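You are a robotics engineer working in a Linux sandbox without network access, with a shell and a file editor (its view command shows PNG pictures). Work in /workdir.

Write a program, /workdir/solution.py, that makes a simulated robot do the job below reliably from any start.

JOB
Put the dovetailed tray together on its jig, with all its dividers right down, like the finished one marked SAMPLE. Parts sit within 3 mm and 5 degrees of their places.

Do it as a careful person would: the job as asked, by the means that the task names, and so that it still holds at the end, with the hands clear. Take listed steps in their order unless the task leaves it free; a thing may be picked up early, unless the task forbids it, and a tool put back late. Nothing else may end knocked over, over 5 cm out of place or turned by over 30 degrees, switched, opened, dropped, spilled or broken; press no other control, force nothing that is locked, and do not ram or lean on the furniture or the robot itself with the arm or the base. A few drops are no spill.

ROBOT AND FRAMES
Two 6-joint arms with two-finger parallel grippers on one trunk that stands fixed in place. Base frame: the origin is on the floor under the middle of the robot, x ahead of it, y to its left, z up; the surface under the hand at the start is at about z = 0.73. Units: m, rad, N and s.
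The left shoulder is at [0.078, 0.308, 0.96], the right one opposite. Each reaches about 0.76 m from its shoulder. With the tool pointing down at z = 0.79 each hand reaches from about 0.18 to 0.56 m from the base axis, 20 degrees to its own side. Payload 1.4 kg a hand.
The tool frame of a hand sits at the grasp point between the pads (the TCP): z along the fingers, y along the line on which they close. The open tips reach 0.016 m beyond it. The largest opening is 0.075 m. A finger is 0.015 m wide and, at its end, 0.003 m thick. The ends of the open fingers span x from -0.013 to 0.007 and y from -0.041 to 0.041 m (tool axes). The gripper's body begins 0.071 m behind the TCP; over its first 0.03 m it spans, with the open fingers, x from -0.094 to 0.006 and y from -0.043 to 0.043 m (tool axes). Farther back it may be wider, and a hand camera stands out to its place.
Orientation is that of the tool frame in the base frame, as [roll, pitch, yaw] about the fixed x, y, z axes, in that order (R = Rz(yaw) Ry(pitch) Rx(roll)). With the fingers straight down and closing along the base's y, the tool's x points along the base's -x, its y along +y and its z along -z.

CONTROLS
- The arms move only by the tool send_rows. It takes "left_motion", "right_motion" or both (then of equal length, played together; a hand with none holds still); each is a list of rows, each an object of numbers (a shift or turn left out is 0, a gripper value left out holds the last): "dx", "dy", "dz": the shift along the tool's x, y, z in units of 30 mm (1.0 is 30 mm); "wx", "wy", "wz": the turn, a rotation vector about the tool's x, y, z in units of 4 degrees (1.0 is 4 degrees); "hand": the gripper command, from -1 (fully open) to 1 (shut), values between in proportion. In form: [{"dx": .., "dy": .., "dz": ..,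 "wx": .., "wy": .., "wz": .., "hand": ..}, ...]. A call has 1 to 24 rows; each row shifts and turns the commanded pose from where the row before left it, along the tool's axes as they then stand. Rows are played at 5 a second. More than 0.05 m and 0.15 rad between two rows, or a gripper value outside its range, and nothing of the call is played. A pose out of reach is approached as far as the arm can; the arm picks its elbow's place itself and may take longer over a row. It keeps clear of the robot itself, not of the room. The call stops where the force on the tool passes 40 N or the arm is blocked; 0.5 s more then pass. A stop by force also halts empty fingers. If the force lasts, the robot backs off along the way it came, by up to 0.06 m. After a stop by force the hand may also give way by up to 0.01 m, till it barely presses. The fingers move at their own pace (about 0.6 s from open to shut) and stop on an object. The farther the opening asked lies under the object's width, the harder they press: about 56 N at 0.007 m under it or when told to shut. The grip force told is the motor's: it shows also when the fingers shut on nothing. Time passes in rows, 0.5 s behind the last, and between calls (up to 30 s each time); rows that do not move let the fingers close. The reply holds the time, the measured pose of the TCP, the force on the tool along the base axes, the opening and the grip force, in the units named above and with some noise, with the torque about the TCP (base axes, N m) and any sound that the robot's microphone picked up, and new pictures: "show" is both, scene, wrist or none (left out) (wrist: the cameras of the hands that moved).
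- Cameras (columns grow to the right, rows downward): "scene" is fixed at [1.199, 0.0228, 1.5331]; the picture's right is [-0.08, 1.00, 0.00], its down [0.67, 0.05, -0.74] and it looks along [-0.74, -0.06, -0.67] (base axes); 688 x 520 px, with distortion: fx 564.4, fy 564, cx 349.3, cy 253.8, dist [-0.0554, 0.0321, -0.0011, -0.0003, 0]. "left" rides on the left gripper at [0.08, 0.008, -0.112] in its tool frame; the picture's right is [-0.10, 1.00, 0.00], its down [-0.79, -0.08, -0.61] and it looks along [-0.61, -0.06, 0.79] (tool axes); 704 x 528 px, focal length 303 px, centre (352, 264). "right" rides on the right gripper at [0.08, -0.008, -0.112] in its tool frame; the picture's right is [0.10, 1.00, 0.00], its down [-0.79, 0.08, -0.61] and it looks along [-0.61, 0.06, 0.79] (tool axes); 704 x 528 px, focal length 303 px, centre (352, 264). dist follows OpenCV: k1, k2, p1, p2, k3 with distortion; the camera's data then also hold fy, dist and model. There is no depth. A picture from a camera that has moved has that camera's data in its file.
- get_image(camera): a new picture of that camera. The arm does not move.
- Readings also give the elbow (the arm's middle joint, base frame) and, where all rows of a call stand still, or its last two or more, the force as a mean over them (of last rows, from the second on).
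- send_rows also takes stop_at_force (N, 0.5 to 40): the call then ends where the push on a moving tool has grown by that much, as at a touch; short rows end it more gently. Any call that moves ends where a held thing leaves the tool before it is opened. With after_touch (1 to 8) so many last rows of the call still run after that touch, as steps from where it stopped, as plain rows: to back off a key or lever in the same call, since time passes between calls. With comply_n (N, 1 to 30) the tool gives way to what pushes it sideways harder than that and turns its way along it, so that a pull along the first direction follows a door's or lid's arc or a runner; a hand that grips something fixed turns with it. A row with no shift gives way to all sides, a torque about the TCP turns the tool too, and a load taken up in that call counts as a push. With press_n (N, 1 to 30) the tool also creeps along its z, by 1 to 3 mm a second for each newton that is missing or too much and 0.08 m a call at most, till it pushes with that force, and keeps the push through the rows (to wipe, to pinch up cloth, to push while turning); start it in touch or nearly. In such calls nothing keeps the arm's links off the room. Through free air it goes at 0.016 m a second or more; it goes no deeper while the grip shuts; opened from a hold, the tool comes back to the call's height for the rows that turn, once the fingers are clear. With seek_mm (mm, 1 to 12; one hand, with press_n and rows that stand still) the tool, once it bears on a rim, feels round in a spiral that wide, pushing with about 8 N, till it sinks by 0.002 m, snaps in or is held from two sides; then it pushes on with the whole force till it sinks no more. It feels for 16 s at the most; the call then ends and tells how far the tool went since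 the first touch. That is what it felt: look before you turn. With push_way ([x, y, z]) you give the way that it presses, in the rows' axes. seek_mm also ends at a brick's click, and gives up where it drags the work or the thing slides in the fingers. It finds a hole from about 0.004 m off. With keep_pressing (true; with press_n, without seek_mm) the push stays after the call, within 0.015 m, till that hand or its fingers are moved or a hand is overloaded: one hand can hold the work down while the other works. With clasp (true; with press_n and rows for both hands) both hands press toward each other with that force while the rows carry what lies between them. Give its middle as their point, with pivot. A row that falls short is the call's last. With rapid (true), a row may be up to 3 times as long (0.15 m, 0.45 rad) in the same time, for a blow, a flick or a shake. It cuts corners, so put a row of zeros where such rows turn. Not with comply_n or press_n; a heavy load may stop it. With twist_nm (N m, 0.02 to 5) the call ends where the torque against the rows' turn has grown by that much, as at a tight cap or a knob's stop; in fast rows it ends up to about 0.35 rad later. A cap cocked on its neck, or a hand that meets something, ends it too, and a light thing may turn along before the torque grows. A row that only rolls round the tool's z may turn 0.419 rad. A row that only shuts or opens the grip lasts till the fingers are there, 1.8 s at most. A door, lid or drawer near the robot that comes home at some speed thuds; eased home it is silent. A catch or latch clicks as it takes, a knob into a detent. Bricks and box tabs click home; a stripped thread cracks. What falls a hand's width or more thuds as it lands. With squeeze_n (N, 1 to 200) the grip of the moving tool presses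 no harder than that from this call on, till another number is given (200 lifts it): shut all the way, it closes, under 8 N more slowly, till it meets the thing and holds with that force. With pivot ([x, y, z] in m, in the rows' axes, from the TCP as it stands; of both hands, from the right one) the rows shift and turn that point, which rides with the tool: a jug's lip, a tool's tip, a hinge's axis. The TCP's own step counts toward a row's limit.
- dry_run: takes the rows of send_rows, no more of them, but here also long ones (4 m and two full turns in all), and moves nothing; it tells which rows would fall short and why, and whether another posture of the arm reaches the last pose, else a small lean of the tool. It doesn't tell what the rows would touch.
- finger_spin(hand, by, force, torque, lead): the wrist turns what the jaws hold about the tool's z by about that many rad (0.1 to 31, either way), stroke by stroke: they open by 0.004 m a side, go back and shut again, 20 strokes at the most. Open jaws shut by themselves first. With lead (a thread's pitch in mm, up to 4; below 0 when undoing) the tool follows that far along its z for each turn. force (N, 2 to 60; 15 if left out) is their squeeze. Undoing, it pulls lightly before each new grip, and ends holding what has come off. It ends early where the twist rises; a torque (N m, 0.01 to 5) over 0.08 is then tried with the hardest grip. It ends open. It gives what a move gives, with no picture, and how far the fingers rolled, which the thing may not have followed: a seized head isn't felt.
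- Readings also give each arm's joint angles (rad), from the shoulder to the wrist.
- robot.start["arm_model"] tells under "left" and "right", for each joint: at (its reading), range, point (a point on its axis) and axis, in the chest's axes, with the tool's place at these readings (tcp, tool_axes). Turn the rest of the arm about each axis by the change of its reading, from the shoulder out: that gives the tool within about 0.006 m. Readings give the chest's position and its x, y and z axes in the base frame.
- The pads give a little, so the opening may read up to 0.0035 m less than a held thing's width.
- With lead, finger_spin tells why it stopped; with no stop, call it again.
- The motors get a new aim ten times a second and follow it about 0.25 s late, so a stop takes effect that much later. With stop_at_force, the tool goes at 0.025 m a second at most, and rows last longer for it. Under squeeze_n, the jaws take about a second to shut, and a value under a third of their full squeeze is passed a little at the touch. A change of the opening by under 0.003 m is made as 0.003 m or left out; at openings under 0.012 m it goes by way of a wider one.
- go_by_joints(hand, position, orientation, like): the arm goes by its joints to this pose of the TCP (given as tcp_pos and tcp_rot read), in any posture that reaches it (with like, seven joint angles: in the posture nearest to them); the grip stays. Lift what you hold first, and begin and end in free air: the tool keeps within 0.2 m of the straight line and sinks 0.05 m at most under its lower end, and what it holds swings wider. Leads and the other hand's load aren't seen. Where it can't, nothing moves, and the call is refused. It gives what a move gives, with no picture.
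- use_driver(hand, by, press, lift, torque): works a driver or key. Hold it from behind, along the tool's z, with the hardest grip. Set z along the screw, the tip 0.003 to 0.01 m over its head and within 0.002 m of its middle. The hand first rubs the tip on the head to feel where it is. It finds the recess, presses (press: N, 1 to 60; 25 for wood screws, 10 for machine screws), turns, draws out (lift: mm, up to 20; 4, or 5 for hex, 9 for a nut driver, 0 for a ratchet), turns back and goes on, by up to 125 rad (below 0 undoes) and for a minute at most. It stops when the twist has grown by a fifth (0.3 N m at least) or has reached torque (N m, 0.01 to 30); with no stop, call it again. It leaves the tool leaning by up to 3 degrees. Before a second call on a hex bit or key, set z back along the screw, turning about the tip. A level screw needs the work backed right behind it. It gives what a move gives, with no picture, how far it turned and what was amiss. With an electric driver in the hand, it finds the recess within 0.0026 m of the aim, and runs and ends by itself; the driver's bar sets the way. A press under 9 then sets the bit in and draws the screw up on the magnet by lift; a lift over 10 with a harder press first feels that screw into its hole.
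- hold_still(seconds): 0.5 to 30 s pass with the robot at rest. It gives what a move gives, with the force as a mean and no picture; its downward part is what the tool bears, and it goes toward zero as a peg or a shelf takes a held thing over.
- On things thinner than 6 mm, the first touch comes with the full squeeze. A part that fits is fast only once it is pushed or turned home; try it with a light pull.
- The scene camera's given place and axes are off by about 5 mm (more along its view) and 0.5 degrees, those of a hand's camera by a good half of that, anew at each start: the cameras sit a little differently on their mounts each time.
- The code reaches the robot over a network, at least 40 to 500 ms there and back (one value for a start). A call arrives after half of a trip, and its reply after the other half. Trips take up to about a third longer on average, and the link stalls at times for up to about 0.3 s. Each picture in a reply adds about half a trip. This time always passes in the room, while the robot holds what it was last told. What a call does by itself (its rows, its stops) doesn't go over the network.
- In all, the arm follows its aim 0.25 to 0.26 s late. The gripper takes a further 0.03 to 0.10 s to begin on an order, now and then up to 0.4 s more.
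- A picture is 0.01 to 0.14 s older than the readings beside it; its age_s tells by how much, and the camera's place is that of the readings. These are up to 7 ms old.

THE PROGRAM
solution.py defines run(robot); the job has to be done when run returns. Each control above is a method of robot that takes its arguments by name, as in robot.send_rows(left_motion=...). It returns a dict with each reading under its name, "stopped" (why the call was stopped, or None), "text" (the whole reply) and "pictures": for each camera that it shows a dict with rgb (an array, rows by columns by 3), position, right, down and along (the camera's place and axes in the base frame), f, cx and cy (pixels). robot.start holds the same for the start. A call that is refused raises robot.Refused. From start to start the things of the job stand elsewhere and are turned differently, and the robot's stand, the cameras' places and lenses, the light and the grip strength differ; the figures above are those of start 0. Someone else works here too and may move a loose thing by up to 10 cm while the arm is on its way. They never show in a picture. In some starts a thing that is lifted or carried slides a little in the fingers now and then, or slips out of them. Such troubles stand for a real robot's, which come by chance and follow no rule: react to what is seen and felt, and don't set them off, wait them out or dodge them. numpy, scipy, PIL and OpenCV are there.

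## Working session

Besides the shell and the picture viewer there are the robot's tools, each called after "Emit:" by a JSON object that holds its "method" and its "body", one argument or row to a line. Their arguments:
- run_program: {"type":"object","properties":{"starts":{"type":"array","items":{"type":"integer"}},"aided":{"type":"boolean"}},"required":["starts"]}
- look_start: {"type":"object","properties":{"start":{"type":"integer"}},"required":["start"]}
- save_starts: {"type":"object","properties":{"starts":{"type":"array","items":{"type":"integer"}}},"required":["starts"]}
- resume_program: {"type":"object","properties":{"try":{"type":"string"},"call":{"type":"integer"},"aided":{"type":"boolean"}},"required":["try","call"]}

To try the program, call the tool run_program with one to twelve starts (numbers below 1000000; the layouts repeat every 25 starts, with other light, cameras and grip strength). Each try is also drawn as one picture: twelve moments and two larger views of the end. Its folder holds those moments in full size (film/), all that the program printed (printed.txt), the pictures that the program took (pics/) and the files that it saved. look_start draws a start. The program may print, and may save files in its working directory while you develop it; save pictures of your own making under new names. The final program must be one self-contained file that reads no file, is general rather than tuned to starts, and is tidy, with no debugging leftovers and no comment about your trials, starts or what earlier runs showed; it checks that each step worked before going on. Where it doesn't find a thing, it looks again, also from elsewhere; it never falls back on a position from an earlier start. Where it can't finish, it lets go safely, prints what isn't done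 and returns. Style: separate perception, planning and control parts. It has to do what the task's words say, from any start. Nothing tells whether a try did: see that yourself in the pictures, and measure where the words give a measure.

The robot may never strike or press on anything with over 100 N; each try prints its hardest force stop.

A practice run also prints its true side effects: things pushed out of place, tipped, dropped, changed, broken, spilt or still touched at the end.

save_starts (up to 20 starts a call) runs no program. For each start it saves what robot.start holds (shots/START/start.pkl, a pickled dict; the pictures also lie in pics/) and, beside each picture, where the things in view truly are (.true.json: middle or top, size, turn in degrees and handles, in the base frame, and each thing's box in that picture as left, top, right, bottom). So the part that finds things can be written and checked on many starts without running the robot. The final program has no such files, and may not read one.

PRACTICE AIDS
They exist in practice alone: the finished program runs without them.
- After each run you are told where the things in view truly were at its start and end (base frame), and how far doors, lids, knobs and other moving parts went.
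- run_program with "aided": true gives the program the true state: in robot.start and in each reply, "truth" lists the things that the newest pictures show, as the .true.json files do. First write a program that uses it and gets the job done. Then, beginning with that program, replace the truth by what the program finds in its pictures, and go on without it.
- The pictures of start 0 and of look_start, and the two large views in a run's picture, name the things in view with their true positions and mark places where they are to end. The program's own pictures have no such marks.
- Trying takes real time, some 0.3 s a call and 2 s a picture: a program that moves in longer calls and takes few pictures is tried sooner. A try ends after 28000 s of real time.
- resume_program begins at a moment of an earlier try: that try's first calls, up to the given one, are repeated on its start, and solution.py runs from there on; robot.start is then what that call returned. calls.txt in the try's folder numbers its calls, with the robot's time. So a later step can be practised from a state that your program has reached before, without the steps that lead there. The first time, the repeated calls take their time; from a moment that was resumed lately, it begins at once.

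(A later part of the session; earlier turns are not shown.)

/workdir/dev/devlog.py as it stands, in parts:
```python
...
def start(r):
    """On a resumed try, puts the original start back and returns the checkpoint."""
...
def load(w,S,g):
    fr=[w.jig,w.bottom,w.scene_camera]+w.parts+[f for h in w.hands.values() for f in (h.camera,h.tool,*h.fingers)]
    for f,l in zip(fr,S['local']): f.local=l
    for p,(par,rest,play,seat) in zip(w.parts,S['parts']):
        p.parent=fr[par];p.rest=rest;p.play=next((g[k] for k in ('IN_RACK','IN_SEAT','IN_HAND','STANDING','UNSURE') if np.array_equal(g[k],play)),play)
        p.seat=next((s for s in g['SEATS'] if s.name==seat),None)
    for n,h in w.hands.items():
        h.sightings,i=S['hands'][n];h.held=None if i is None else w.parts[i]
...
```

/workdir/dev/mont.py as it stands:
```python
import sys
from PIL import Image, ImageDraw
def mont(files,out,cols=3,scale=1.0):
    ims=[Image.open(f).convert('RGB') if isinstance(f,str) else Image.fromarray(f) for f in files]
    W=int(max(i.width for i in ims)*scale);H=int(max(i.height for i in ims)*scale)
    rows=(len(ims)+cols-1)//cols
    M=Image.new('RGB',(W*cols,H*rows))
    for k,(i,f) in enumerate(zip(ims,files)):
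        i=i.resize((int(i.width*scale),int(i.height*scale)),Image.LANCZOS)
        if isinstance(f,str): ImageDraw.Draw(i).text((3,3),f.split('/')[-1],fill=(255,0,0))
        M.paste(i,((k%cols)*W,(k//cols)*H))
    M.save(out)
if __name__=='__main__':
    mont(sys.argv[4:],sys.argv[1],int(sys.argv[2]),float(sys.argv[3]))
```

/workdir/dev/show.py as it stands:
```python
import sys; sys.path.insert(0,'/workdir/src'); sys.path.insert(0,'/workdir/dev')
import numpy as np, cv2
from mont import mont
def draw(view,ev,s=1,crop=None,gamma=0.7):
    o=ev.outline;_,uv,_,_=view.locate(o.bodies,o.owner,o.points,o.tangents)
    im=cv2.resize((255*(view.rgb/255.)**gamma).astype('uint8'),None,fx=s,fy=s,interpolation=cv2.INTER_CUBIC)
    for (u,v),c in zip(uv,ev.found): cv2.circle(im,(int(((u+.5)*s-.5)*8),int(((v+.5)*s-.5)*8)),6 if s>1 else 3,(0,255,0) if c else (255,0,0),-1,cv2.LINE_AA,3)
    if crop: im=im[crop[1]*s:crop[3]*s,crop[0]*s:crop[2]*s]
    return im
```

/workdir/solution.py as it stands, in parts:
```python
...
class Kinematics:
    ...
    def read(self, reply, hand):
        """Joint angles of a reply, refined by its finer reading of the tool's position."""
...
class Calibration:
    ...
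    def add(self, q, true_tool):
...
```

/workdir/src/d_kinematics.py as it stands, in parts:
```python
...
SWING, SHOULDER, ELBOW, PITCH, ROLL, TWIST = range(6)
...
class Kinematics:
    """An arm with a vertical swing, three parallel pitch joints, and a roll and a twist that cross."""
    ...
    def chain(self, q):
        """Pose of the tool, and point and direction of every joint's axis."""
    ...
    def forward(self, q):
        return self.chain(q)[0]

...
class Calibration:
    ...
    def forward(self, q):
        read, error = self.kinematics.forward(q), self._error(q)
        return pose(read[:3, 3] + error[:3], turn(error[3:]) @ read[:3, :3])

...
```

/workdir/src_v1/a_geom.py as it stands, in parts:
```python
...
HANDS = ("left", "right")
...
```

```bash
cd /workdir && python dev/t2.py 14 6 2>&1 | tail -24; cat > dev/names.py <<'E'
"""crude undefined-name check of solution.py"""
import ast,builtins,symtable
src=open('/workdir/solution.py').read();top=symtable.symtable(src,'s','exec')
known={s.get_name() for s in top.get_symbols() if s.is_assigned() or s.is_imported() or s.is_namespace()}|set(dir(builtins))
used=set()
def walk(t):
    for s in t.get_symbols():
        if s.is_referenced() and (s.is_global() or t is top):
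            used.add(s.get_name())
            if s.get_name() not in known: print('undefined',s.get_name(),'in',t.get_name())
    for c in t.get_children(): walk(c)
walk(top);print('unused globals',sorted(known-set(dir(builtins))-used))
tree=ast.parse(src);attrs={n.attr for n in ast.walk(tree) if isinstance(n,ast.Attribute) and isinstance(n.ctx,ast.Load)}
print('unused methods',[f.name for c in ast.walk(tree) if isinstance(c,ast.ClassDef) for f in c.body if isinstance(f,ast.FunctionDef) and f.name not in attrs and not f.name.startswith('__')])
E
python dev/names.py
```

```text
START 14 True [534. 105. 750.] -0.0
far side           y=290 left A u=0 tilt=21 d=13 yaw=45 lean=0 sh=0 c=0.1 | left A u=0 tilt=-7 d=13 yaw=90 lean=-12 sh=0 c=4.8 2.2s
near side          y=340 left A u=0 tilt=21 d=13 yaw=-90 lean=0 sh=0 c=0.1 0.3s
right end          y=-316 right B u=-0 tilt=14 d=13 yaw=-90 lean=0 sh=0 c=0.5 | left A u=0 tilt=28 d=13 yaw=-0 lean=0 sh=0 c=0.3 3.5s
left end           y=-361 right B u=-0 tilt=14 d=13 yaw=-120 lean=0 sh=0 c=0.5 | left B u=-0 tilt=14 d=13 yaw=180 lean=0 sh=0 c=0.0 2.5s
far long divider   y=200 left A u=0 tilt=35 d=13 yaw=-90 lean=0 sh=0 c=0.7 0.5s
near long divider  y=244 left A u=0 tilt=14 d=13 yaw=-90 lean=0 sh=0 c=0.0 0.3s
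short divider 1    y=-168 left A u=-44 tilt=35 d=9 yaw=-0 lean=0 sh=16 c=2.5 0.8s
short divider 2    y=-204 left A u=-44 tilt=35 d=9 yaw=-0 lean=0 sh=16 c=3.2 0.5s
short divider 3    y=-240 right A u=-44 tilt=35 d=9 yaw=-0 lean=0 sh=16 c=2.6 0.4s
short divider 4    y=-276 right A u=0 tilt=35 d=9 yaw=-0 lean=0 sh=8 c=1.5 0.3s
START 6 True [484.  53. 750.] -0.4
far side           y=290 left A u=0 tilt=0 d=13 yaw=90 lean=-6 sh=0 c=4.0 2.6s
near side          y=340 left A u=0 tilt=14 d=13 yaw=-90 lean=0 sh=0 c=0.0 0.3s
right end          y=-316 right B u=-0 tilt=28 d=13 yaw=-120 lean=0 sh=0 c=0.2 | left A u=0 tilt=28 d=13 yaw=-0 lean=0 sh=0 c=0.4 4.0s
left end           y=-361 right B u=-0 tilt=28 d=13 yaw=-120 lean=0 sh=0 c=0.2 | left B u=-0 tilt=14 d=13 yaw=180 lean=0 sh=0 c=0.0 3.1s
far long divider   y=200 left A u=0 tilt=21 d=13 yaw=-90 lean=0 sh=0 c=0.1 0.6s
near long divider  y=244 left A u=0 tilt=14 d=13 yaw=-90 lean=0 sh=0 c=0.0 0.3s
short divider 1    y=-204 right A u=-44 tilt=35 d=9 yaw=-0 lean=0 sh=16 c=2.4 1.1s
short divider 2    y=-168 right A u=0 tilt=35 d=9 yaw=-0 lean=0 sh=8 c=1.2 1.1s
short divider 3    y=-240 right A u=0 tilt=28 d=13 yaw=-0 lean=0 sh=8 c=0.8 0.8s
short divider 4    y=-276 right A u=0 tilt=21 d=13 yaw=-0 lean=0 sh=8 c=0.5 0.4s
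unused globals ['SHORT', 'run']
unused methods []
```

Emit:
{"method": "run_program", "body": {
  "starts": [2,14],
  "aided": true
}}

```text
start 2: the program ran to its end; ended at 777 s after 582 calls; force stops 0; side effects: none; picture: runs/013_start2/film.png
truly, at the start (base frame, m): tray side middle [0.56, 0.345, 0.78], turned 0.0 degrees; tray side middle [0.56, 0.295, 0.78], turned 0.0 degrees; tray end middle [0.53, -0.311, 0.784], turned -90.0 degrees; tray end middle [0.53, -0.356, 0.784], turned -90.0 degrees; long divider middle [0.56, 0.249, 0.78], turned 0.0 degrees; long divider middle [0.56, 0.205, 0.78], turned 0.0 degrees; short divider middle [0.53, -0.163, 0.78], turned 0.0 degrees; short divider middle [0.53, -0.199, 0.78], turned 0.0 degrees; short divider middle [0.53, -0.235, 0.78], turned 0.0 degrees; short divider middle [0.53, -0.271, 0.78], turned 0.0 degrees
truly, at the end (base frame, m): tray side middle [0.458, 0.005, 0.782], turned -90.0 degrees; tray side middle [0.601, 0.005, 0.782], turned 90.0 degrees; tray end middle [0.53, -0.099, 0.786], turned 90.0 degrees; tray end middle [0.53, 0.109, 0.786], turned -90.0 degrees; long divider middle [0.551, 0.005, 0.782], turned -90.0 degrees; long divider middle [0.508, 0.005, 0.782], turned -90.0 degrees; short divider middle [0.53, 0.025, 0.782], turned 0.0 degrees; short divider middle [0.53, 0.065, 0.782], turned 0.0 degrees; short divider middle [0.53, -0.015, 0.782], turned 0.0 degrees; short divider middle [0.53, -0.054, 0.782], turned 0.0 degrees
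The tray is assembled.

start 14: the program ran to its end; ended at 676 s after 618 calls; force stops 0; side effects: none; picture: runs/013_start14/film.png
truly, at the start (base frame, m): tray side middle [0.56, 0.445, 0.78], turned 0.0 degrees; tray side middle [0.56, 0.395, 0.78], turned 0.0 degrees; tray end middle [0.53, -0.211, 0.784], turned -90.0 degrees; tray end middle [0.53, -0.256, 0.784], turned -90.0 degrees; long divider middle [0.56, 0.349, 0.78], turned 0.0 degrees; long divider middle [0.56, 0.305, 0.78], turned 0.0 degrees; short divider middle [0.53, -0.063, 0.78], turned 0.0 degrees; short divider middle [0.53, -0.099, 0.78], turned 0.0 degrees; short divider middle [0.53, -0.135, 0.78], turned 0.0 degrees; short divider middle [0.53, -0.171, 0.78], turned 0.0 degrees; tray bottom middle [0.53, 0.105, 0.756], turned -90.0 degrees; dovetail jig board middle [0.56, 0.105, 0.752], turned -90.0 degrees
truly, at the end (base frame, m): tray side middle [0.459, 0.105, 0.782], turned -90.0 degrees; tray side middle [0.601, 0.105, 0.782], turned 90.0 degrees; tray end middle [0.53, 0.001, 0.786], turned 90.0 degrees; tray end middle [0.529, 0.209, 0.786], turned -90.0 degrees; long divider middle [0.508, 0.105, 0.782], turned -90.0 degrees; long divider middle [0.551, 0.105, 0.782], turned -90.0 degrees; short divider middle [0.53, 0.165, 0.782], turned 0.0 degrees; short divider middle [0.529, 0.125, 0.782], turned 0.0 degrees; short divider middle [0.53, 0.085, 0.782], turned 0.0 degrees; short divider middle [0.53, 0.045, 0.782], turned 0.0 degrees; tray bottom middle [0.53, 0.105, 0.756], turned -90.0 degrees; dovetail jig board middle [0.56, 0.105, 0.752], turned -90.0 degrees
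The tray is assembled.
```

```bash
cd /workdir; for r in 013_start2 013_start14; do echo "## $r"; grep -E "^==|land:|!!|CHECK|check" runs/$r/dev.txt | awk '/^==/{if(h)print h, "looks",n, c; h=$0; n=0;c=""} /land:/{n++} /check/{c=c" |"$0} /!!/{c=c" |"$0} END{print h,n,c}' | sed 's/grasp \[[^]]*\]//; s/  */ /g' | cut -c1-220; grep CHECK runs/$r/dev.txt | tail -1; done
```

```text
## 013_start2
== set down left cost 0.0 lean 0 short 0.0 looks 2 | check [-0.4 -0.1 -0.0 -0.1 0.0 0.1] 0.93
== far side right cost 6.2 lean -12 short 0.0 looks 7 | !! moved [0.1 1.1 3.5 -12.1 -0.1 0.0] | check [0.1 1.2 3.6 -12.0 -0.1 0.0] 0.79 | check [0.1 -0.7 0.0 2.2 0.1 0.1] 0.57 | !! moved [1.3 -2.2 1.3 0.1 -0.8 0.3] | che
== near side left cost 0.0 lean 0 short 0.0 looks 9 | !! moved [0.4 -1.1 0.0 -0.8 -0.2 -0.1] | check [0.5 -0.9 -0.2 -0.0 -0.2 0.0] 0.83
== set down right cost 0.7 lean 0 short 0.0 looks 3 | !! moved [-0.1 -0.1 -0.2 -0.4 0.1 0.1] | check [-0.2 -0.3 -0.3 -0.4 0.0 0.0] 0.83
== right end right cost 0.3 lean 0 short 0.0 looks 27 | !! landing again | !! landing again | !! landing again | !! landing again | !! landing again | check [-0.1 -0.2 -0.0 0.1 -0.0 0.0] 0.67
== left end right cost 3.6 lean 0 short 0.0 looks 4 | check [-0.0 0.0 -0.0 0.0 -0.0 -0.0] 0.85
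== far long divider left cost 2.0 lean 0 short 0.0 looks 6 | !! moved [-0.1 -0.5 -0.1 0.4 0.0 -0.1] | check [-0.1 -0.4 -0.1 0.3 -0.1 -0.2] 0.90
== near long divider left cost 0.3 lean 0 short 0.0 looks 6 | check [0.0 -0.3 0.0 0.3 -0.0 -0.0] 0.85
== short divider 1 right cost 2.3 lean 0 short 0.016 looks 13 | !! landing again | check [0.0 0.0 0.0 -0.1 0.0 0.0] 0.90
== short divider 2 right cost 1.2 lean 0 short 0.008 looks 5 | check [0.0 0.1 -0.0 -0.2 -0.0 0.0] 0.82
== short divider 3 right cost 0.7 lean 0 short 0.008 looks 7 | !! moved [1.7 0.2 -2.5 -0.4 0.8 0.1] | !! moved [-1.2 0.1 3.0 -0.1 -1.1 0.0] | check [0.0 0.1 0.0 -0.2 -0.0 0.0] 0.84
== short divider 4 right cost 0.5 lean 0 short 0.008 4 | check [0.0 0.1 0.0 -0.2 0.0 -0.0] 0.81
CHECKPOINT 9 t=730.1 real=1763
## 013_start14
== set down left cost 0.0 lean 0 short 0.0 looks 3 | check [-0.2 -0.0 -0.0 -0.1 -0.0 0.0] 0.93
== far side left cost 4.6 lean -12 short 0.0 looks 9 | !! moved [0.6 0.2 3.6 -12.4 -0.1 0.1] | check [0.7 0.1 3.5 -12.3 -0.2 0.1] 0.86 | !! moved [-0.2 -2.9 -0.9 1.8 -0.6 0.3] | check [0.4 -0.3 -0.3 2.0 -0.0 0.1] 0.72 | 
== near side left cost 0.1 lean 0 short 0.0 looks 4 | !! moved [-0.2 -1.4 0.1 -1.2 -0.0 -0.1] | check [-0.4 -1.8 0.1 -1.3 0.0 -0.0] 0.87
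== set down right cost 0.6 lean 0 short 0.0 looks 3 | check [-0.2 -0.2 -0.1 -0.2 -0.0 0.1] 0.77
== right end left cost 0.2 lean 0 short 0.0 looks 9 | !! landing again | check [0.0 0.1 -0.0 -0.2 0.0 -0.0] 0.90
== set down right cost 0.5 lean 0 short 0.0 looks 3 | check [0.1 0.2 -0.1 0.0 -0.0 0.1] 0.87
== left end left cost 0.0 lean 0 short 0.0 looks 5 | check [0.1 -0.2 -0.0 0.3 0.0 -0.1] 0.79
== far long divider left cost 0.4 lean 0 short 0.0 looks 5 | check [-0.2 -0.3 -0.0 0.3 -0.0 -0.1] 0.84
== near long divider left cost 0.0 lean 0 short 0.0 looks 4 | check [-0.1 -0.3 -0.0 0.2 -0.0 -0.1] 0.86
== short divider 1 left cost 2.4 lean 0 short 0.016 looks 5 | check [0.0 -0.1 0.0 0.1 0.0 0.0] 0.90
== short divider 2 left cost 2.6 lean 0 short 0.016 looks 5 | check [0.0 0.1 0.0 -0.2 -0.0 -0.0] 0.90
== short divider 3 right cost 2.7 lean 0 short 0.016 looks 9 | !! landing again | check [0.0 0.1 0.0 -0.1 -0.0 0.0] 0.85
== short divider 4 right cost 1.5 lean 0 short 0.008 35 | !! landing again | !! landing again | !! landing again | !! landing again | check [0.0 0.2 0.0 -0.2 0.0 -0.1] 0.76
CHECKPOINT 9 t=543.8 real=1214
```

View /workdir/runs/013_start14/film.png

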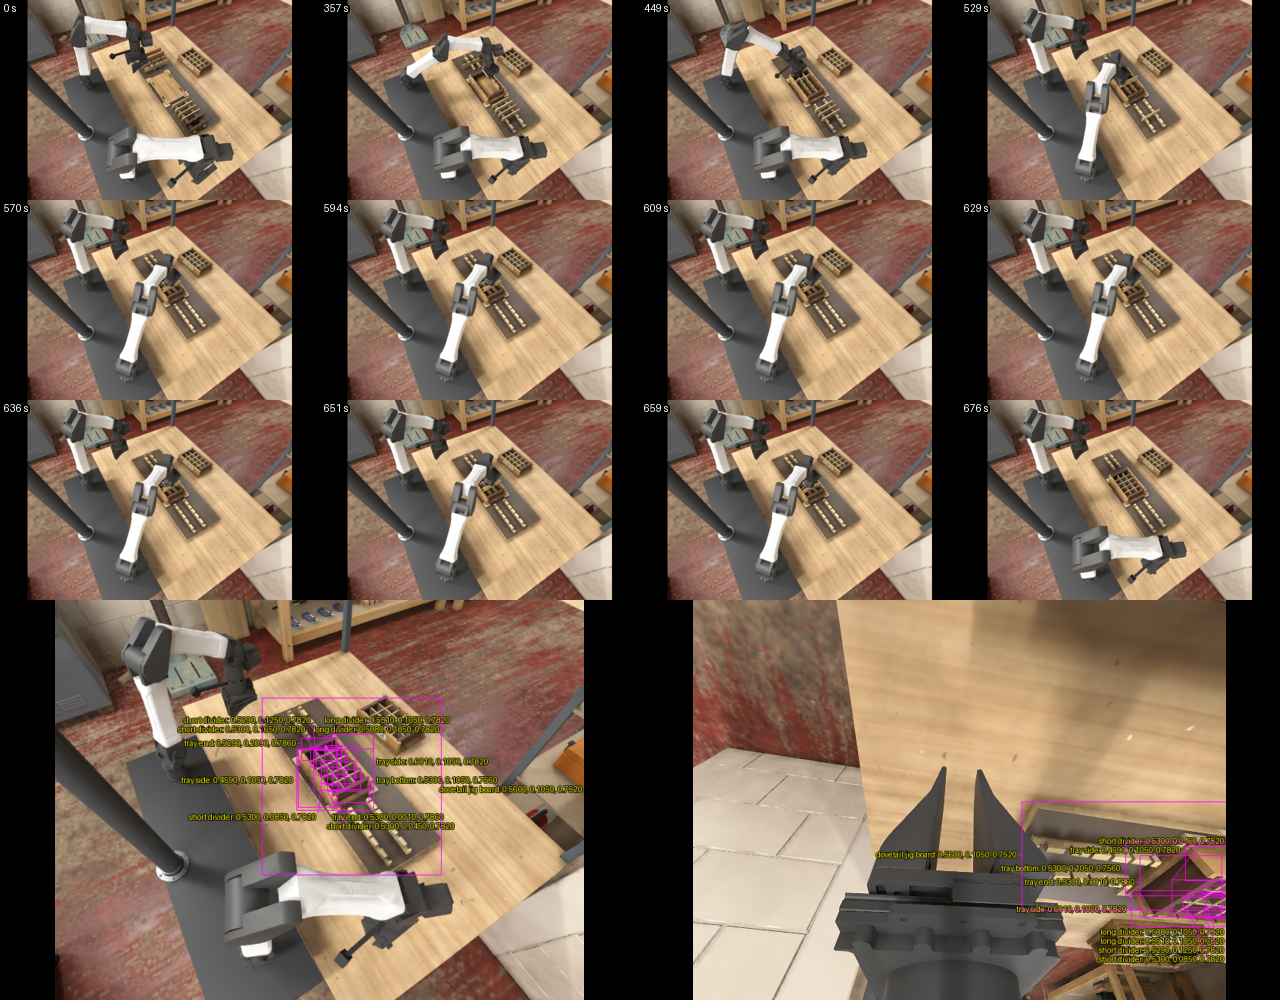

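```bash
cd /workdir && cat > dev/l.sh <<'E'
#!/bin/bash
# l.sh RUN 'part pattern' : compact landing log of a leg
d=/workdir/runs/$1
awk -v pat="$2" '/^==/{f=($0 ~ pat)} f' $d/dev.txt | grep -E "^==|pic|land:|check|work in|STOP|lost|!!|gripped" | sed -E 's/  pic ([0-9]+) t=[0-9]+ ([0-9.]+)\/[0-9]+ surprise \[[^]]*\]/#\1 \2/; s/ part / /; s/  land: lat/  L/; s/roll/r/; s/0\.0/0/g' | awk '/^#/{if(p)print p; p=$0; next} /^  L/{print p $0; p=""; next} {if(p)print p; p=""; print}' | cut -c1-170
E
chmod +x dev/l.sh; dev/l.sh 013_start2 'right end' | tail -42
```

```text
#59 0.77 0.82/131 [-0 -0 0.2 0 -0.1 -0.2] ERR [0.2 0.4 -0.6 -0.1 0.3 1.0]  L [-2.1 -0 0.1] h [6.9 6.0] r 0.1
#60 0.78 0.84/137 [-0 -0 0.2 0.1 -0.1 -0.2] ERR [0.3 0.3 -0.9 -0.1 0.2 0]  L [1.1 0.9 1.1] h [4.0 4.3] r 0.2
#61 0.77 0.83/136 [-0 -0.1 0.3 -0 -0 -0.2] ERR [0.3 0.8 -0.9 -0.1 0.4 1.0]  L [-0.1 0.4 0.5] h [-0.4 -1.3] r -0.1
    work in 0 0
#62 0.76 0.81/133 [-0.1 -0 0.3 0.1 -0.1 -0.2] ERR [0.3 0.7 -0.8 -0.1 0.6 1.0]  L [-1.1 0.2 0.4] h [-1.1 -2.6] r -0.1
    work in -1.0 1
#63 0.72 0.86/137 [-0.1 0.1 0.3 0.1 -0 -0.1] ERR [0.6 -0.1 -0.9 -0.3 1.3 1.0]  L [7.6 0.2 0.2] h [-2.4 0.6] r -0.1
  !! landing again
#64 0.78 0.80/135 [0 0.1 0.2 0.1 0 -0.1] ERR [1.4 0.2 -0.5 -0.4 0.7 1.0]  L [-1.3 -1.3 -1.7] h [5.1 3.8] r -0.4
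#65 0.78 0.84/138 [0 0.1 0.3 0.1 0.2 -0.1] ERR [0.9 0.6 -0.9 -0.3 0.3 0]  L [1.3 1.2 1.0] h [5.4 4.7] r 0.1
#66 0.76 0.85/133 [0 0 0.3 0.1 0.2 -0.1] ERR [0.5 -0.1 -0.9 -0.3 1.0 1.0]  L [-0.4 0.4 0.2] h [-0.7 -3.0] r -0.3
    work in -1.0 0
#67 0.66 0.85/140 [-0.1 0.1 0.4 0.1 0.1 -0.1] ERR [1.1 0.1 -0.4 -0.2 1.1 1.0]  L [7.9 0.3 0.8] h [-1.6 0.8] r -0.4
  !! landing again
#68 0.78 0.86/137 [-0 0.1 0.3 0.1 0.1 -0.1] ERR [1.0 0.8 -0.5 -0.4 0.3 1.0]  L [0.4 0.4 0.1] h [5.9 5.2] r -0
#69 0.75 0.84/136 [0 0.1 0.3 0.1 0.1 -0.1] ERR [0.5 0.8 -1.0 -0.4 1.0 1.0]  L [-0.4 0.3 -0] h [-0.9 -3.2] r -0.3
    work in -1.0 0
#70 0.66 0.88/134 [0 0.1 0.4 0.1 0.1 -0] ERR [1.1 -0.2 -0.4 0.5 0.6 1.0]  L [6.6 0.3 0] h [-3.8 -2.9] r -0.5
  !! landing again
#71 0.78 0.86/141 [0 0.2 0.2 0.2 0.2 0] ERR [0.8 0.7 -0.2 -0.3 0.1 0]  L [2.3 0.3 -0] h [8.7 8.9] r -0.1
#72 0.78 0.88/139 [0 0.2 0.3 0.2 0.2 -0] ERR [0.5 0.4 -0.9 -0.3 0.3 0]  L [0.8 1.0 0.9] h [6.5 5.8] r 0.2
#73 0.76 0.88/141 [0 0.1 0.4 0.1 0.2 -0] ERR [0.8 0.7 -0.8 -0.3 1.1 1.0]  L [-1.2 0.2 0.1] h [-0.5 -3.2] r -0.2
    work in -1.0 0
#74 0.81 0.88/145 [0 0.2 0.4 0.2 0.1 -0] ERR [1.3 0.2 -0.8 -0.3 2.8 3.0]  L [20.2 -0.1 -2.5] h [-6.1 0.6] r -0.1
  !! landing again
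#75 0.78 0.84/143 [0 0.2 0.4 0.2 0.1 -0] ERR [0.7 -0.1 -1.3 0.1 0.3 1.0]  L [-2.7 1.9 2.7] h [7.1 6.4] r -0.1
#76 0.78 0.87/140 [0.1 0.2 0.4 0.2 0.2 -0] ERR [0.6 0.4 -1.3 -0.3 0.8 1.0]  L [2.7 1.8 1.7] h [6.8 8.7] r -0.2
#77 0.76 0.88/142 [0.1 0.2 0.4 0.2 0.1 -0] ERR [0.7 0.5 -0.7 -0.3 0.7 1.0]  L [0.4 0.7 0.6] h [-0.5 -0.8] r -0.7
    work in 0 0
#78 0.76 0.85/137 [0.1 0.1 0.4 0.2 0 -0] ERR [1.2 0.4 -0.3 -0.2 0.8 1.0]  L [-0.3 0.5 0.2] h [-2.7 -3.9] r -0.7
    work in 0 1
#79 0.63 0.89/117 [0.1 0.1 0.5 0.1 0.1 -0] ERR [1.1 -0.3 -0.5 -0.1 1.6 2.0]  L [-3.3 -0.1 -0.6] h [-9.9 -13.1] r -0.8
  !! landing again
#80 0.79 0.85/139 [0.1 0.2 0.3 0.2 0.1 -0] ERR [0.3 0.1 -0.8 0.2 0.3 0]  L [0.1 0.3 1.1] h [9.2 9.3] r 0.3
#81 0.79 0.84/142 [0.1 0.2 0.4 0.2 0.1 -0] ERR [1.0 -0.1 -1.0 -0 0.2 0]  L [0.8 0.3 0.6] h [6.0 6.0] r 0.2
#82 0.76 0.88/143 [0.1 0.2 0.4 0.2 0.1 -0] ERR [0.4 0.1 -0.7 -0.1 0.8 1.0]  L [-1.1 -0.5 -0.3] h [-0.7 -2.6] r -0.2
    work in -1.0 0
#83 0.70 0.90/144 [0.1 0.2 0.4 0.2 0.1 -0] ERR [0.7 0 -0.7 -0.1 0.2 0]  L [1.9 -0.5 -0.4] h [-0.7 -0.7] r -0.2
#84 0.69 0.86/125 [0.1 0.2 0.5 0.2 0 -0] ERR [1.0 0.4 -1.0 -0 1.2 1.0]  L [-1.6 -0.1 -0.2] h [-7.6 -10.4] r -0.2
#85 0.72 0.79/53 [0.1 0 0.4 -0 -0 -0.1] ERR [0.9 0.3 -0.7 -0 0.5 0]  L [0.6 -0.3 -0.4] h [-48.6 -48.7] r -0.5
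#86 0.76 0.67/134 [-0.1 -0.2 -0 0.1 -0 0] ERR [0.4 0.3 -0 -0 0.1 0]
  check [-0.1 -0.2 -0 0.1 -0 0] 0.67
```

```bash
cd /workdir && dev/l.sh 013_start14 'short divider 4' | tail -55
```

```text
== short divider 4 right cost 1.5 grasp [-2.5 0 29.3 0 145.0 0] lean 0 short 008
#149 0.77
#150 0.73
#151 0.74
#152 0.72
  gripped 5.1 57.6
#153 0.82 0.75/79 [-0.1 -0.1 0.1 -0.3 0.1 0.1] ERR [0.9 -0.3 0.7 0 0.4 0]
#154 0.86 0.73/76 [-0.1 -0.1 0.1 -0.3 0.1 0] ERR [0.1 0.5 0 0.1 0.5 1.0]
#155 0.87 0.70/80 [-0.2 -0.1 0.2 -0.3 0.1 0.1] ERR [-0 0.1 -0.4 -0.3 0.4 1.0]  L [1.7 0.4 -0.3] h [9.3 10] r 0.2
#156 0.88 0.71/81 [-0.1 -0.1 0.1 -0.3 0 0] ERR [0.5 0.4 0.3 -0.1 0.4 1.0]  L [-0 0.6 0.2] h [2.8 1.8] r 0.1
#157 0.88 0.71/80 [-0.1 -0.1 0.1 -0.2 0.1 0.1] ERR [0.6 0.6 -0.1 -0.1 0.6 1.0]  L [-1.1 -0.3 -0.5] h [0.6 -0.8] r -0
    work in -1.0 0
#158 0.85 0.72/81 [-0.2 -0 0.1 -0.2 0.1 0.2] ERR [0.2 0.5 0.3 0.1 1.7 2.0]  L [10.5 0.4 -1.5] h [-3.6 0.2] r -0
  !! landing again
#159 0.88 0.68/82 [-0.1 -0.1 0.1 -0.2 0 0.1] ERR [0.2 0.5 0.3 0.3 0.8 1.0]  L [-4.3 0.9 1.8] h [4.9 3.8] r -0.6
#160 0.88 0.72/81 [-0.2 -0.1 0.2 -0.3 0 0.1] ERR [-0.3 0.6 -0.3 -0.2 0.5 0]  L [1.5 0.7 0.4] h [9.2 10.1] r -0.3
#161 0.88 0.74/80 [-0.1 -0.1 0.1 -0.3 0 0.1] ERR [-0.4 0.1 0.3 -0.1 0.3 0]  L [2.3 2.1 2.0] h [9.1 9.4] r -0.3
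#162 0.87 0.69/79 [-0.2 -0.1 0.1 -0.2 0 0.1] ERR [0.6 0.7 1.2 -0.2 0.4 0]  L [3.1 2.7 2.6] h [3.3 3.2] r -0.4
#163 0.88 0.72/83 [-0.2 -0.1 0.1 -0.2 0 0.1] ERR [0.1 0.5 0.1 0 1.1 1.0]  L [0.5 0.1 0.4] h [3.7 2.4] r -1.0
#164 0.88 0.71/78 [-0.2 -0.1 0.1 -0.3 0.1 0.1] ERR [-0.4 -0.1 -0 0 0.9 1.0]  L [2.1 1.5 1.8] h [5.4 4.6] r -0.8
#165 0.87 0.73/81 [-0.2 -0.1 0.2 -0.3 0 0.1] ERR [0.4 0.6 0.3 -0 0.8 1.0]  L [2.9 2.2 2.5] h [4.6 4.0] r -0.8
#166 0.86 0.74/82 [-0.1 -0.1 0 -0.3 0.1 0.1] ERR [0.6 0.4 -0.3 -0 0.5 0]  L [5.3 4.1 4.4] h [5.7 5.6] r -0.5
  !! landing again
#167 0.87 0.73/77 [-0.2 -0.1 0.2 -0.3 -0 0.1] ERR [-1.0 -0.7 -0.4 -0.1 0.7 1.0]  L [1.8 2.4 2.3] h [10.8 12.3] r 0.3
#168 0.87 0.72/77 [-0.2 -0.1 0.1 -0.3 0.1 0.1] ERR [-0.3 0.6 0.1 -0.1 0.6 1.0]  L [2.5 2.7 2.8] h [5.6 6.5] r 0.4
#169 0.88 0.73/81 [-0.2 -0.1 0.1 -0.3 0.1 0.1] ERR [0.4 -0.1 0.3 -0.2 0.3 0]  L [1.1 0 -0.2] h [5.2 5.5] r -0.3
#170 0.87 0.72/79 [-0.1 -0.1 0.1 -0.3 0.1 0.1] ERR [0.2 0.4 0.6 -0.2 0.4 0]  L [1.9 0.6 0.3] h [5.2 6.0] r -0.1
#171 0.87 0.72/83 [-0.1 -0.1 0.1 -0.2 0.1 0.1] ERR [0.6 -0.1 -0 -0.3 0.4 0]  L [1.2 0 -0.4] h [1.9 2.1] r -0.3
#172 0.87 0.72/83 [-0.1 -0.1 0.1 -0.2 0.1 0.1] ERR [0.6 -0.1 -0 -0.3 0.4 0]  L [1.2 0 -0.4] h [1.9 2.1] r -0.3
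#173 0.87 0.71/82 [-0.2 -0.1 0.1 -0.3 0 0.1] ERR [0.6 -0.1 -0 -0.2 0.4 0]  L [1.2 -0 -0.4] h [1.9 2.1] r -0.4
#174 0.87 0.71/83 [-0.2 -0.1 0.1 -0.2 0.1 0.1] ERR [0.6 -0.1 -0 -0.3 0.4 0]  L [1.2 0 -0.4] h [1.9 2.1] r -0.3
  !! landing again
#175 0.88 0.68/79 [-0.2 -0.1 0.1 -0.3 0 0.1] ERR [-1.4 -1.7 -3.2 0 0.2 1.0]  L [0.3 1.3 1.5] h [6.8 6.9] r 0.2
#176 0.88 0.72/77 [-0.2 -0.1 0.2 -0.2 0 0] ERR [0.3 0.2 0.2 0 0.4 1.0]  L [0.9 2.2 2.6] h [5.1 5.4] r 0.4
#177 0.88 0.74/83 [-0.2 -0.1 0.1 -0.2 0 0.1] ERR [-0.3 -0.2 -0.2 -0.2 0.2 0]  L [0.4 -0.1 -0.3] h [4.8 4.9] r -0.2
#178 0.87 0.72/83 [-0.2 -0.1 0.1 -0.3 0.1 0.1] ERR [0 0 -0.5 -0.2 0.2 0]  L [0.6 0.1 -0] h [3.5 3.5] r -0.2
#179 0.88 0.74/82 [-0.2 -0.1 0.2 -0.3 0 0.1] ERR [0.2 0.2 0.2 -0.2 0.2 0]  L [0.8 0.3 0.1] h [3.1 3.4] r -0.2
#180 0.88 0.71/84 [-0.2 -0.1 0.1 -0.2 0.1 0.1] ERR [-0.3 -0.2 0.4 -0.2 0.3 0]  L [0.3 -0.1 -0.3] h [0.5 0.3] r -0.3
    work in 0 0
#181 0.87 0.71/78 [0 -0.1 0.1 -0.2 -0 0] ERR [0 -0.4 0.3 0 0.8 1.0]  L [-1.9 -0.4 -0.1] h [-0.7 -2.6] r -0.2
    work in -1.0 1
#182 0.86 0.71/84 [-0.1 -0 -0 -0.2 -0.1 0.1] ERR [-0.3 0.4 0.2 -0.4 2.2 2.0]  L [10 -8.7 -11.6] h [-3.6 0.1] r -1.5
  !! landing again
#183 0.88 0.70/79 [-0.1 -0.1 0.1 -0.3 -0.1 0.1] ERR [0.4 -0.4 0.2 0.3 0.3 0]  L [-4.1 2.0 3.1] h [7.5 6.9] r -0.2
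#184 0.87 0.73/84 [-0.1 -0.1 -0 -0.3 -0.1 0.1] ERR [-0.3 -0.2 -0.6 -0.4 0.9 1.0]  L [1.5 0.8 0.4] h [8.5 10.4] r -0.4
#185 0.88 0.75/82 [-0.1 -0.1 0 -0.3 -0.1 0.1] ERR [-0 0.7 0.2 -0.2 0.7 1.0]  L [0.8 1.6 1.6] h [8.5 10] r -0.2
#186 0.88 0.72/78 [-0.1 -0.1 -0.1 -0.2 -0 0.1] ERR [-0.1 0.2 -0.6 -0.2 0.9 1.0]  L [-0.6 -0.1 -0.1] h [-2.3 -2.8] r -0.9
    work in 0 0
#187 0.86 0.72/70 [-0 -0 0.1 -0.1 -0.1 0.1] ERR [0.1 -0.3 0.4 -0.2 1.1 1.0]  L [-0.9 -0.4 -0.5] h [-8.8 -10.4] r -0.8
#188 0.80 0.65/48 [-0 0 -0 0 -0 0] ERR [0.2 0.4 -0.4 -0.2 0.3 0]  L [0.6 0.4 0.3] h [-35.5 -35.3] r 0.3
#189 0.81 0.78/26 [0 0 0 -0.1 -0 0] ERR [0.6 -0.3 0.1 -0.3 0.3 0]  L [0.1 -0.4 -0.4] h [-47.6 -48.3] r -0.1
#190 0.85 0.76/86 [0 0.2 0 -0.2 0 -0.1] ERR [-0.2 0.6 0 -0.1 0.2 0]
  check [0 0.2 0 -0.2 0 -0.1] 0.76
```

```bash
cd /workdir && awk '/pic 159 /{f=1} /pic 175 /{f=0} f' runs/013_start14/dev.txt | grep -vE "review" | sed -E 's/ part .*//; s/urge/u/' | cut -c1-170 | head -90
```

```text
  pic 159 t=580 0.88/1366 surprise [2.7 0.8 0.1 0.1 0.3 -0.4]
  land: lat [-4.3 0.9 1.8] h [4.9 3.8] roll -0.6
    err [-4.3 0.2 1.3 0.3 -0.3 -0.3]
    step [-3.7 0.0 0.0 -14.3 6.9 0.0] got [-5.4 3.8 -21.6 1.0 5.3 0.0] u [0 0 0 -4 0 0] mid [-3 -6 -2 -4 -1 -1] half [7 27 15 19 16 10]
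    err [0.1 -0.3 -0.5 -0.2 0.7 -0.1]
  pic 160 t=582 0.88/1362 surprise [0.3 -0.6 -0.4 0.1 0.0 -0.0]
  land: lat [1.5 0.7 0.4] h [9.2 10.1] roll -0.3
    err [-0.3 -1.1 -1.4 -0.2 0.7 -0.1]
    step [0.0 6.4 0.0 -3.3 -2.8 0.0] got [0.0 18.7 -33.0 0.0 -1.4 0.1] u [0 0 0 -8 0 0] mid [-3 -13 -2 -6 -1 -1] half [7 24 15 20 16 10]
    err [3.4 4.0 3.8 -0.5 0.8 0.1]
    step [0.0 0.0 11.0 12.1 0.0 0.0] got [0.0 -1.2 2.1 19.1 -0.0 0.0] u [0 0 0 0 0 0] mid [-3 -13 -0 -8 -1 -1] half [7 24 15 19 16 10]
    err [0.3 0.1 -0.1 -0.1 0.5 -0.2]
  pic 161 t=586 0.88/1349 surprise [-0.7 0.6 -0.5 -0.2 -0.1 0.0]
  land: lat [2.3 2.1 2.0] h [9.1 9.4] roll -0.3
  follow right n=4 miss [0 -6 -10 -0 0 0] F [-8.0, -7.1, -0.3] mid [-3 -13 -0 -8 -1 -1] half [7 24 15 19 16 10]
  pic 162 t=588 0.87/1337 surprise [-0.8 0.4 -0.2 -0.1 -0.2 0.1]
  land: lat [3.1 2.7 2.6] h [3.3 3.2] roll -0.4
    err [2.1 2.7 2.6 0.0 -0.5 -0.2]
    step [0.0 -6.9 0.0 12.7 0.0 -2.0] got [0.0 -2.7 0.6 3.9 0.0 -2.7] u [0 0 0 0 0 0] mid [-3 -13 -0 -7 -1 0] half [7 25 15 19 16 10]
    err [1.4 1.5 1.8 0.1 -0.3 -0.3]
    step [0.0 -4.6 0.0 8.3 0.0 0.0] got [0.0 -1.3 0.6 0.4 0.0 0.0] u [0 0 0 4 0 0] mid [-3 -14 -0 -5 -1 0] half [7 25 15 20 16 10]
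    err [1.2 1.4 1.6 0.1 -0.2 -0.3]
    step [0.0 -3.7 0.0 7.5 0.0 0.0] got [0.0 -1.0 0.6 5.1 0.0 0.0] u [0 -5 0 0 0 0] mid [-3 -14 -0 -4 -1 0] half [7 25 15 20 16 10]
    err [0.4 0.3 0.6 0.2 -0.2 -0.4]
  pic 163 t=592 0.88/1392 surprise [1.6 -0.7 0.9 0.2 0.3 -0.2]
  land: lat [0.5 0.1 0.4] h [3.7 2.4] roll -1.0
  follow right n=4 miss [0 -7 -15 6 0 -0] F [-0.8, 1.0, 2.1] mid [-3 -14 -0 -4 -1 0] half [7 25 15 20 16 10]
  pic 164 t=594 0.88/1364 surprise [-0.9 0.4 -0.7 -0.1 -0.1 0.1]
  land: lat [2.1 1.5 1.8] h [5.4 4.6] roll -0.8
  follow right n=4 miss [0 -10 -9 0 0 0] F [-6.6, -5.5, 0.0] mid [-3 -14 -0 -4 -1 0] half [7 25 15 20 16 10]
  pic 165 t=596 0.87/1360 surprise [0.0 -0.1 -0.2 0.0 0.0 0.0]
  land: lat [2.9 2.2 2.5] h [4.6 4.0] roll -0.8
  follow right n=4 miss [0 -8 -19 4 0 0] F [2.0, 1.7, 3.1] mid [-3 -14 -0 -4 -1 0] half [7 25 15 20 16 10]
  pic 166 t=598 0.86/1324 surprise [0.1 0.1 0.3 0.0 0.0 -0.0]
  land: lat [5.3 4.1 4.4] h [5.7 5.6] roll -0.5
    err [3.5 4.0 4.3 0.0 -0.1 -0.3]
    step [0.0 -10.6 13.2 11.5 0.0 0.0] got [0.0 -0.2 -0.1 27.5 -0.0 0.0] u [0 -5 6 0 0 0] mid [-3 -17 3 -7 -1 0] half [7 25 16 19 16 10]
    err [-0.8 -1.2 -0.9 0.7 -0.5 -0.8]
    step [0.0 -4.9 0.0 -4.6 0.0 2.4] got [0.0 -4.0 -2.7 0.2 -0.3 6.1] u [0 0 0 -4 0 0] mid [-3 -18 3 -8 -1 -2] half [7 25 16 20 16 9]
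    err [-0.5 0.1 -0.4 0.5 0.2 -0.5]
  !! landing again
  follow right n=1 miss [0 -0 0 -5 0 -1] F [-1.6, 0.0, -2.0] mid [-3 -18 3 -8 -1 -2] half [7 25 16 20 16 9]
  follow right n=1 miss [1 1 -12 0 1 0] F [12.2, 11.6, -0.6] mid [-3 -18 6 -8 -2 -2] half [7 25 16 20 16 9]
  pic 167 t=603 0.87/1361 surprise [0.3 0.0 0.1 0.1 -0.0 -0.0]
  land: lat [1.8 2.4 2.3] h [10.8 12.3] roll 0.3
  follow right n=4 miss [0 -18 2 -8 -0 -0] F [-5.5, -6.5, 0.9] mid [-3 -18 6 -8 -2 -2] half [7 25 16 20 16 9]
  pic 168 t=605 0.87/1352 surprise [-0.9 0.2 -0.2 -0.2 -0.1 0.1]
  land: lat [2.5 2.7 2.8] h [5.6 6.5] roll 0.4
    err [1.1 2.1 2.2 -0.2 0.0 0.2]
    step [0.0 0.0 0.0 8.1 2.9 0.0] got [0.0 -0.3 0.0 7.2 4.4 -0.1] u [0 0 0 0 0 0] mid [-3 -18 6 -8 -3 -2] half [7 25 16 20 15 9]
    err [0.4 -0.0 -0.2 -0.1 -0.0 -0.0]
  pic 169 t=607 0.88/1380 surprise [0.6 -0.9 0.1 0.2 0.1 -0.1]
  land: lat [1.1 0.0 -0.2] h [5.2 5.5] roll -0.3
  follow right n=4 miss [0 -17 2 -2 0 -0] F [1.5, 1.2, 1.7] mid [-3 -18 6 -8 -3 -2] half [7 25 16 20 15 9]
  pic 170 t=609 0.87/1370 surprise [-0.9 0.4 -0.2 -0.1 -0.2 0.1]
  land: lat [1.9 0.6 0.3] h [5.2 6.0] roll -0.1
  follow right n=4 miss [0 -12 0 -0 0 0] F [-4.0, -2.5, 2.0] mid [-3 -18 6 -8 -3 -2] half [7 25 16 20 15 9]
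  pic 171 t=611 0.87/1351 surprise [0.3 0.0 0.3 0.0 0.0 -0.0]
  land: lat [1.2 0.0 -0.4] h [1.9 2.1] roll -0.3
  follow right n=4 miss [0 -10 -1 0 0 -0] F [-5.8, -3.8, 0.6] mid [-3 -18 6 -8 -3 -2] half [7 25 16 20 15 9]
  pic 172 t=614 0.87/1355 surprise [-0.0 -0.1 -0.2 0.0 0.0 0.0]
  land: lat [1.2 0.0 -0.4] h [1.9 2.1] roll -0.3
  follow right n=4 miss [0 -11 1 0 0 0] F [-3.3, -2.7, 1.4] mid [-3 -18 6 -8 -3 -2] half [7 25 16 20 15 9]
  pic 173 t=616 0.87/1355 surprise [-0.4 0.2 -0.2 -0.0 -0.0 0.0]
  land: lat [1.2 -0.0 -0.4] h [1.9 2.1] roll -0.4
  follow right n=4 miss [0 -11 0 -0 0 0] F [-3.3, -3.9, 1.1] mid [-3 -18 6 -8 -3 -2] half [7 25 16 20 15 9]
  pic 174 t=618 0.87/1355 surprise [0.0 -0.0 -0.0 0.0 0.0 -0.0]
  land: lat [1.2 0.0 -0.4] h [1.9 2.1] roll -0.3
  follow right n=4 miss [0 -11 0 -1 0 0] F [1.3, 0.6, 3.1] mid [-3 -18 6 -8 -3 -2] half [7 25 16 20 15 9]
  !! landing again
  follow right n=1 miss [0 2 -23 7 0 0] F [-4.5, -4.2, -2.6] mid [-3 -18 6 -8 -3 -2] half [7 25 16 20 15 9]
  follow right n=1 miss [1 0 -1 -7 -3 0] F [12.2, 10.3, 0.6] mid [-3 -18 6 -6 -2 -2] half [7 25 16 19 15 9]
```

```bash
cd /workdir && cat > dev/f9.py <<'E'
from show import *
import pickle,glob,sys
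from g_arm import *
for run in sys.argv[1:]:
  run=f'runs/{run}';s=pickle.load(open(run+'/start.pkl','rb'));L=pickle.load(open(run+'/log.pkl','rb'))
  for h in HANDS:
    K=Kinematics(s,h);P=[l for l in L if l[0]=='play' and l[1]==h];rows=[]
    for a,b in zip(P,P[1:]):
        q=b[3];_,pts,ax=K.chain(q);r=np.hypot(*(pts[3]-pts[1])[:2]);z=K.forward(q)[2,3]
        rows.append(np.r_[b[3]-a[3],b[2]-b[3],r,q[ELBOW]-K.straight,z,b[4][h+'_grip_width']])
    R=np.array(rows);ok=R[:,15]>0.018
    for j in (0,1,2,3):
        out=[]
        for lo,hi in((0,.33),(.33,.42),(.42,.47),(.47,.6)):
            m=ok&(R[:,12]>lo)&(R[:,12]<=hi);o=[]
            for w in (-1,1):
                x=R[m&(R[:,j]*w>.006),6+j]*1000;o.append(f'{np.median(x):4.0f}±{x.std():2.0f}({len(x):2d})' if len(x)>1 else '     -     ')
            out.append(' '.join(o))
        print(run[5:],h[0],j,' | '.join(out))
E
python dev/f9.py 013_start2 013_start14
```

```text
013_start2 l 0   -8± 3( 4)      -      |      -         8± 0( 3) |  -10± 1( 2)    6± 1( 2) |      -           -     
013_start2 l 1  -20± 3( 4)      -      |      -        20± 5( 7) |  -34± 5( 2)   17± 3( 4) |  -28± 1( 2)      -     
013_start2 l 2      -         9± 2( 4) |  -14± 6( 3)   12± 2( 5) |   -9± 6( 4)   20± 4( 4) |  -25± 3( 2)      -     
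013_start2 l 3  -11± 3( 4)      -      |  -13± 2( 7)      -      |  -20± 6( 6)   14± 4( 2) |      -        21± 4( 2)
013_start2 r 0  -11± 3( 6)      -      |  -10± 4( 5)   10± 3( 2) |      -         9± 1( 4) |      -           -     
013_start2 r 1  -19± 2( 6)   19± 1( 5) |  -27± 4( 6)   23± 3( 9) |  -32± 3( 6)   22± 3( 6) |  -35± 4( 2)      -     
013_start2 r 2      -        15± 2(10) |  -13± 3( 2)   10± 6(13) |  -17± 6( 8)   15± 2( 4) |   -1±11( 4)      -     
013_start2 r 3  -21± 5( 8)    4± 3( 3) |  -16± 8(14)      -      |  -16± 5( 5)   11± 4( 7) |  -22± 7( 2)    6±11( 3)
013_start14 l 0  -10± 3( 4)      -      |   -5± 0( 2)   10± 1( 3) |   -7± 4( 4)      -      |      -        10± 2( 2)
013_start14 l 1  -17± 4( 4)   17± 1( 3) |  -32± 4( 5)   16± 5( 7) |  -38± 6( 5)   23± 4( 8) |  -35± 3( 2)   21± 6( 7)
013_start14 l 2      -         9± 4( 7) |  -13± 7( 7)   21± 6( 5) |   -7±10( 6)   13±12(10) |  -11±10( 5)   17± 6( 4)
013_start14 l 3  -13± 5( 3)   11± 4( 4) |  -13± 6( 7)   14± 4( 5) |  -13± 8(12)    8±10( 4) |  -14± 5( 7)   16± 4( 3)
013_start14 r 0  -13± 4( 4)      -      |      -         4± 2( 3) |      -           -      |      -           -     
013_start14 r 1  -14± 5( 4)      -      |  -27± 2( 2)   22± 2( 9) |  -36± 8( 2)   23± 2( 3) |  -41± 1( 2)      -     
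013_start14 r 2      -         5± 4( 4) |  -14± 3( 3)   12± 4( 7) |  -21±12( 3)   13± 0( 2) |   -5±23( 4)      -     
013_start14 r 3  -12± 3( 2)   13± 2( 2) |  -18± 5(10)      -      |  -14±10( 4)   13± 7( 2) |      -        15± 3( 3)
```

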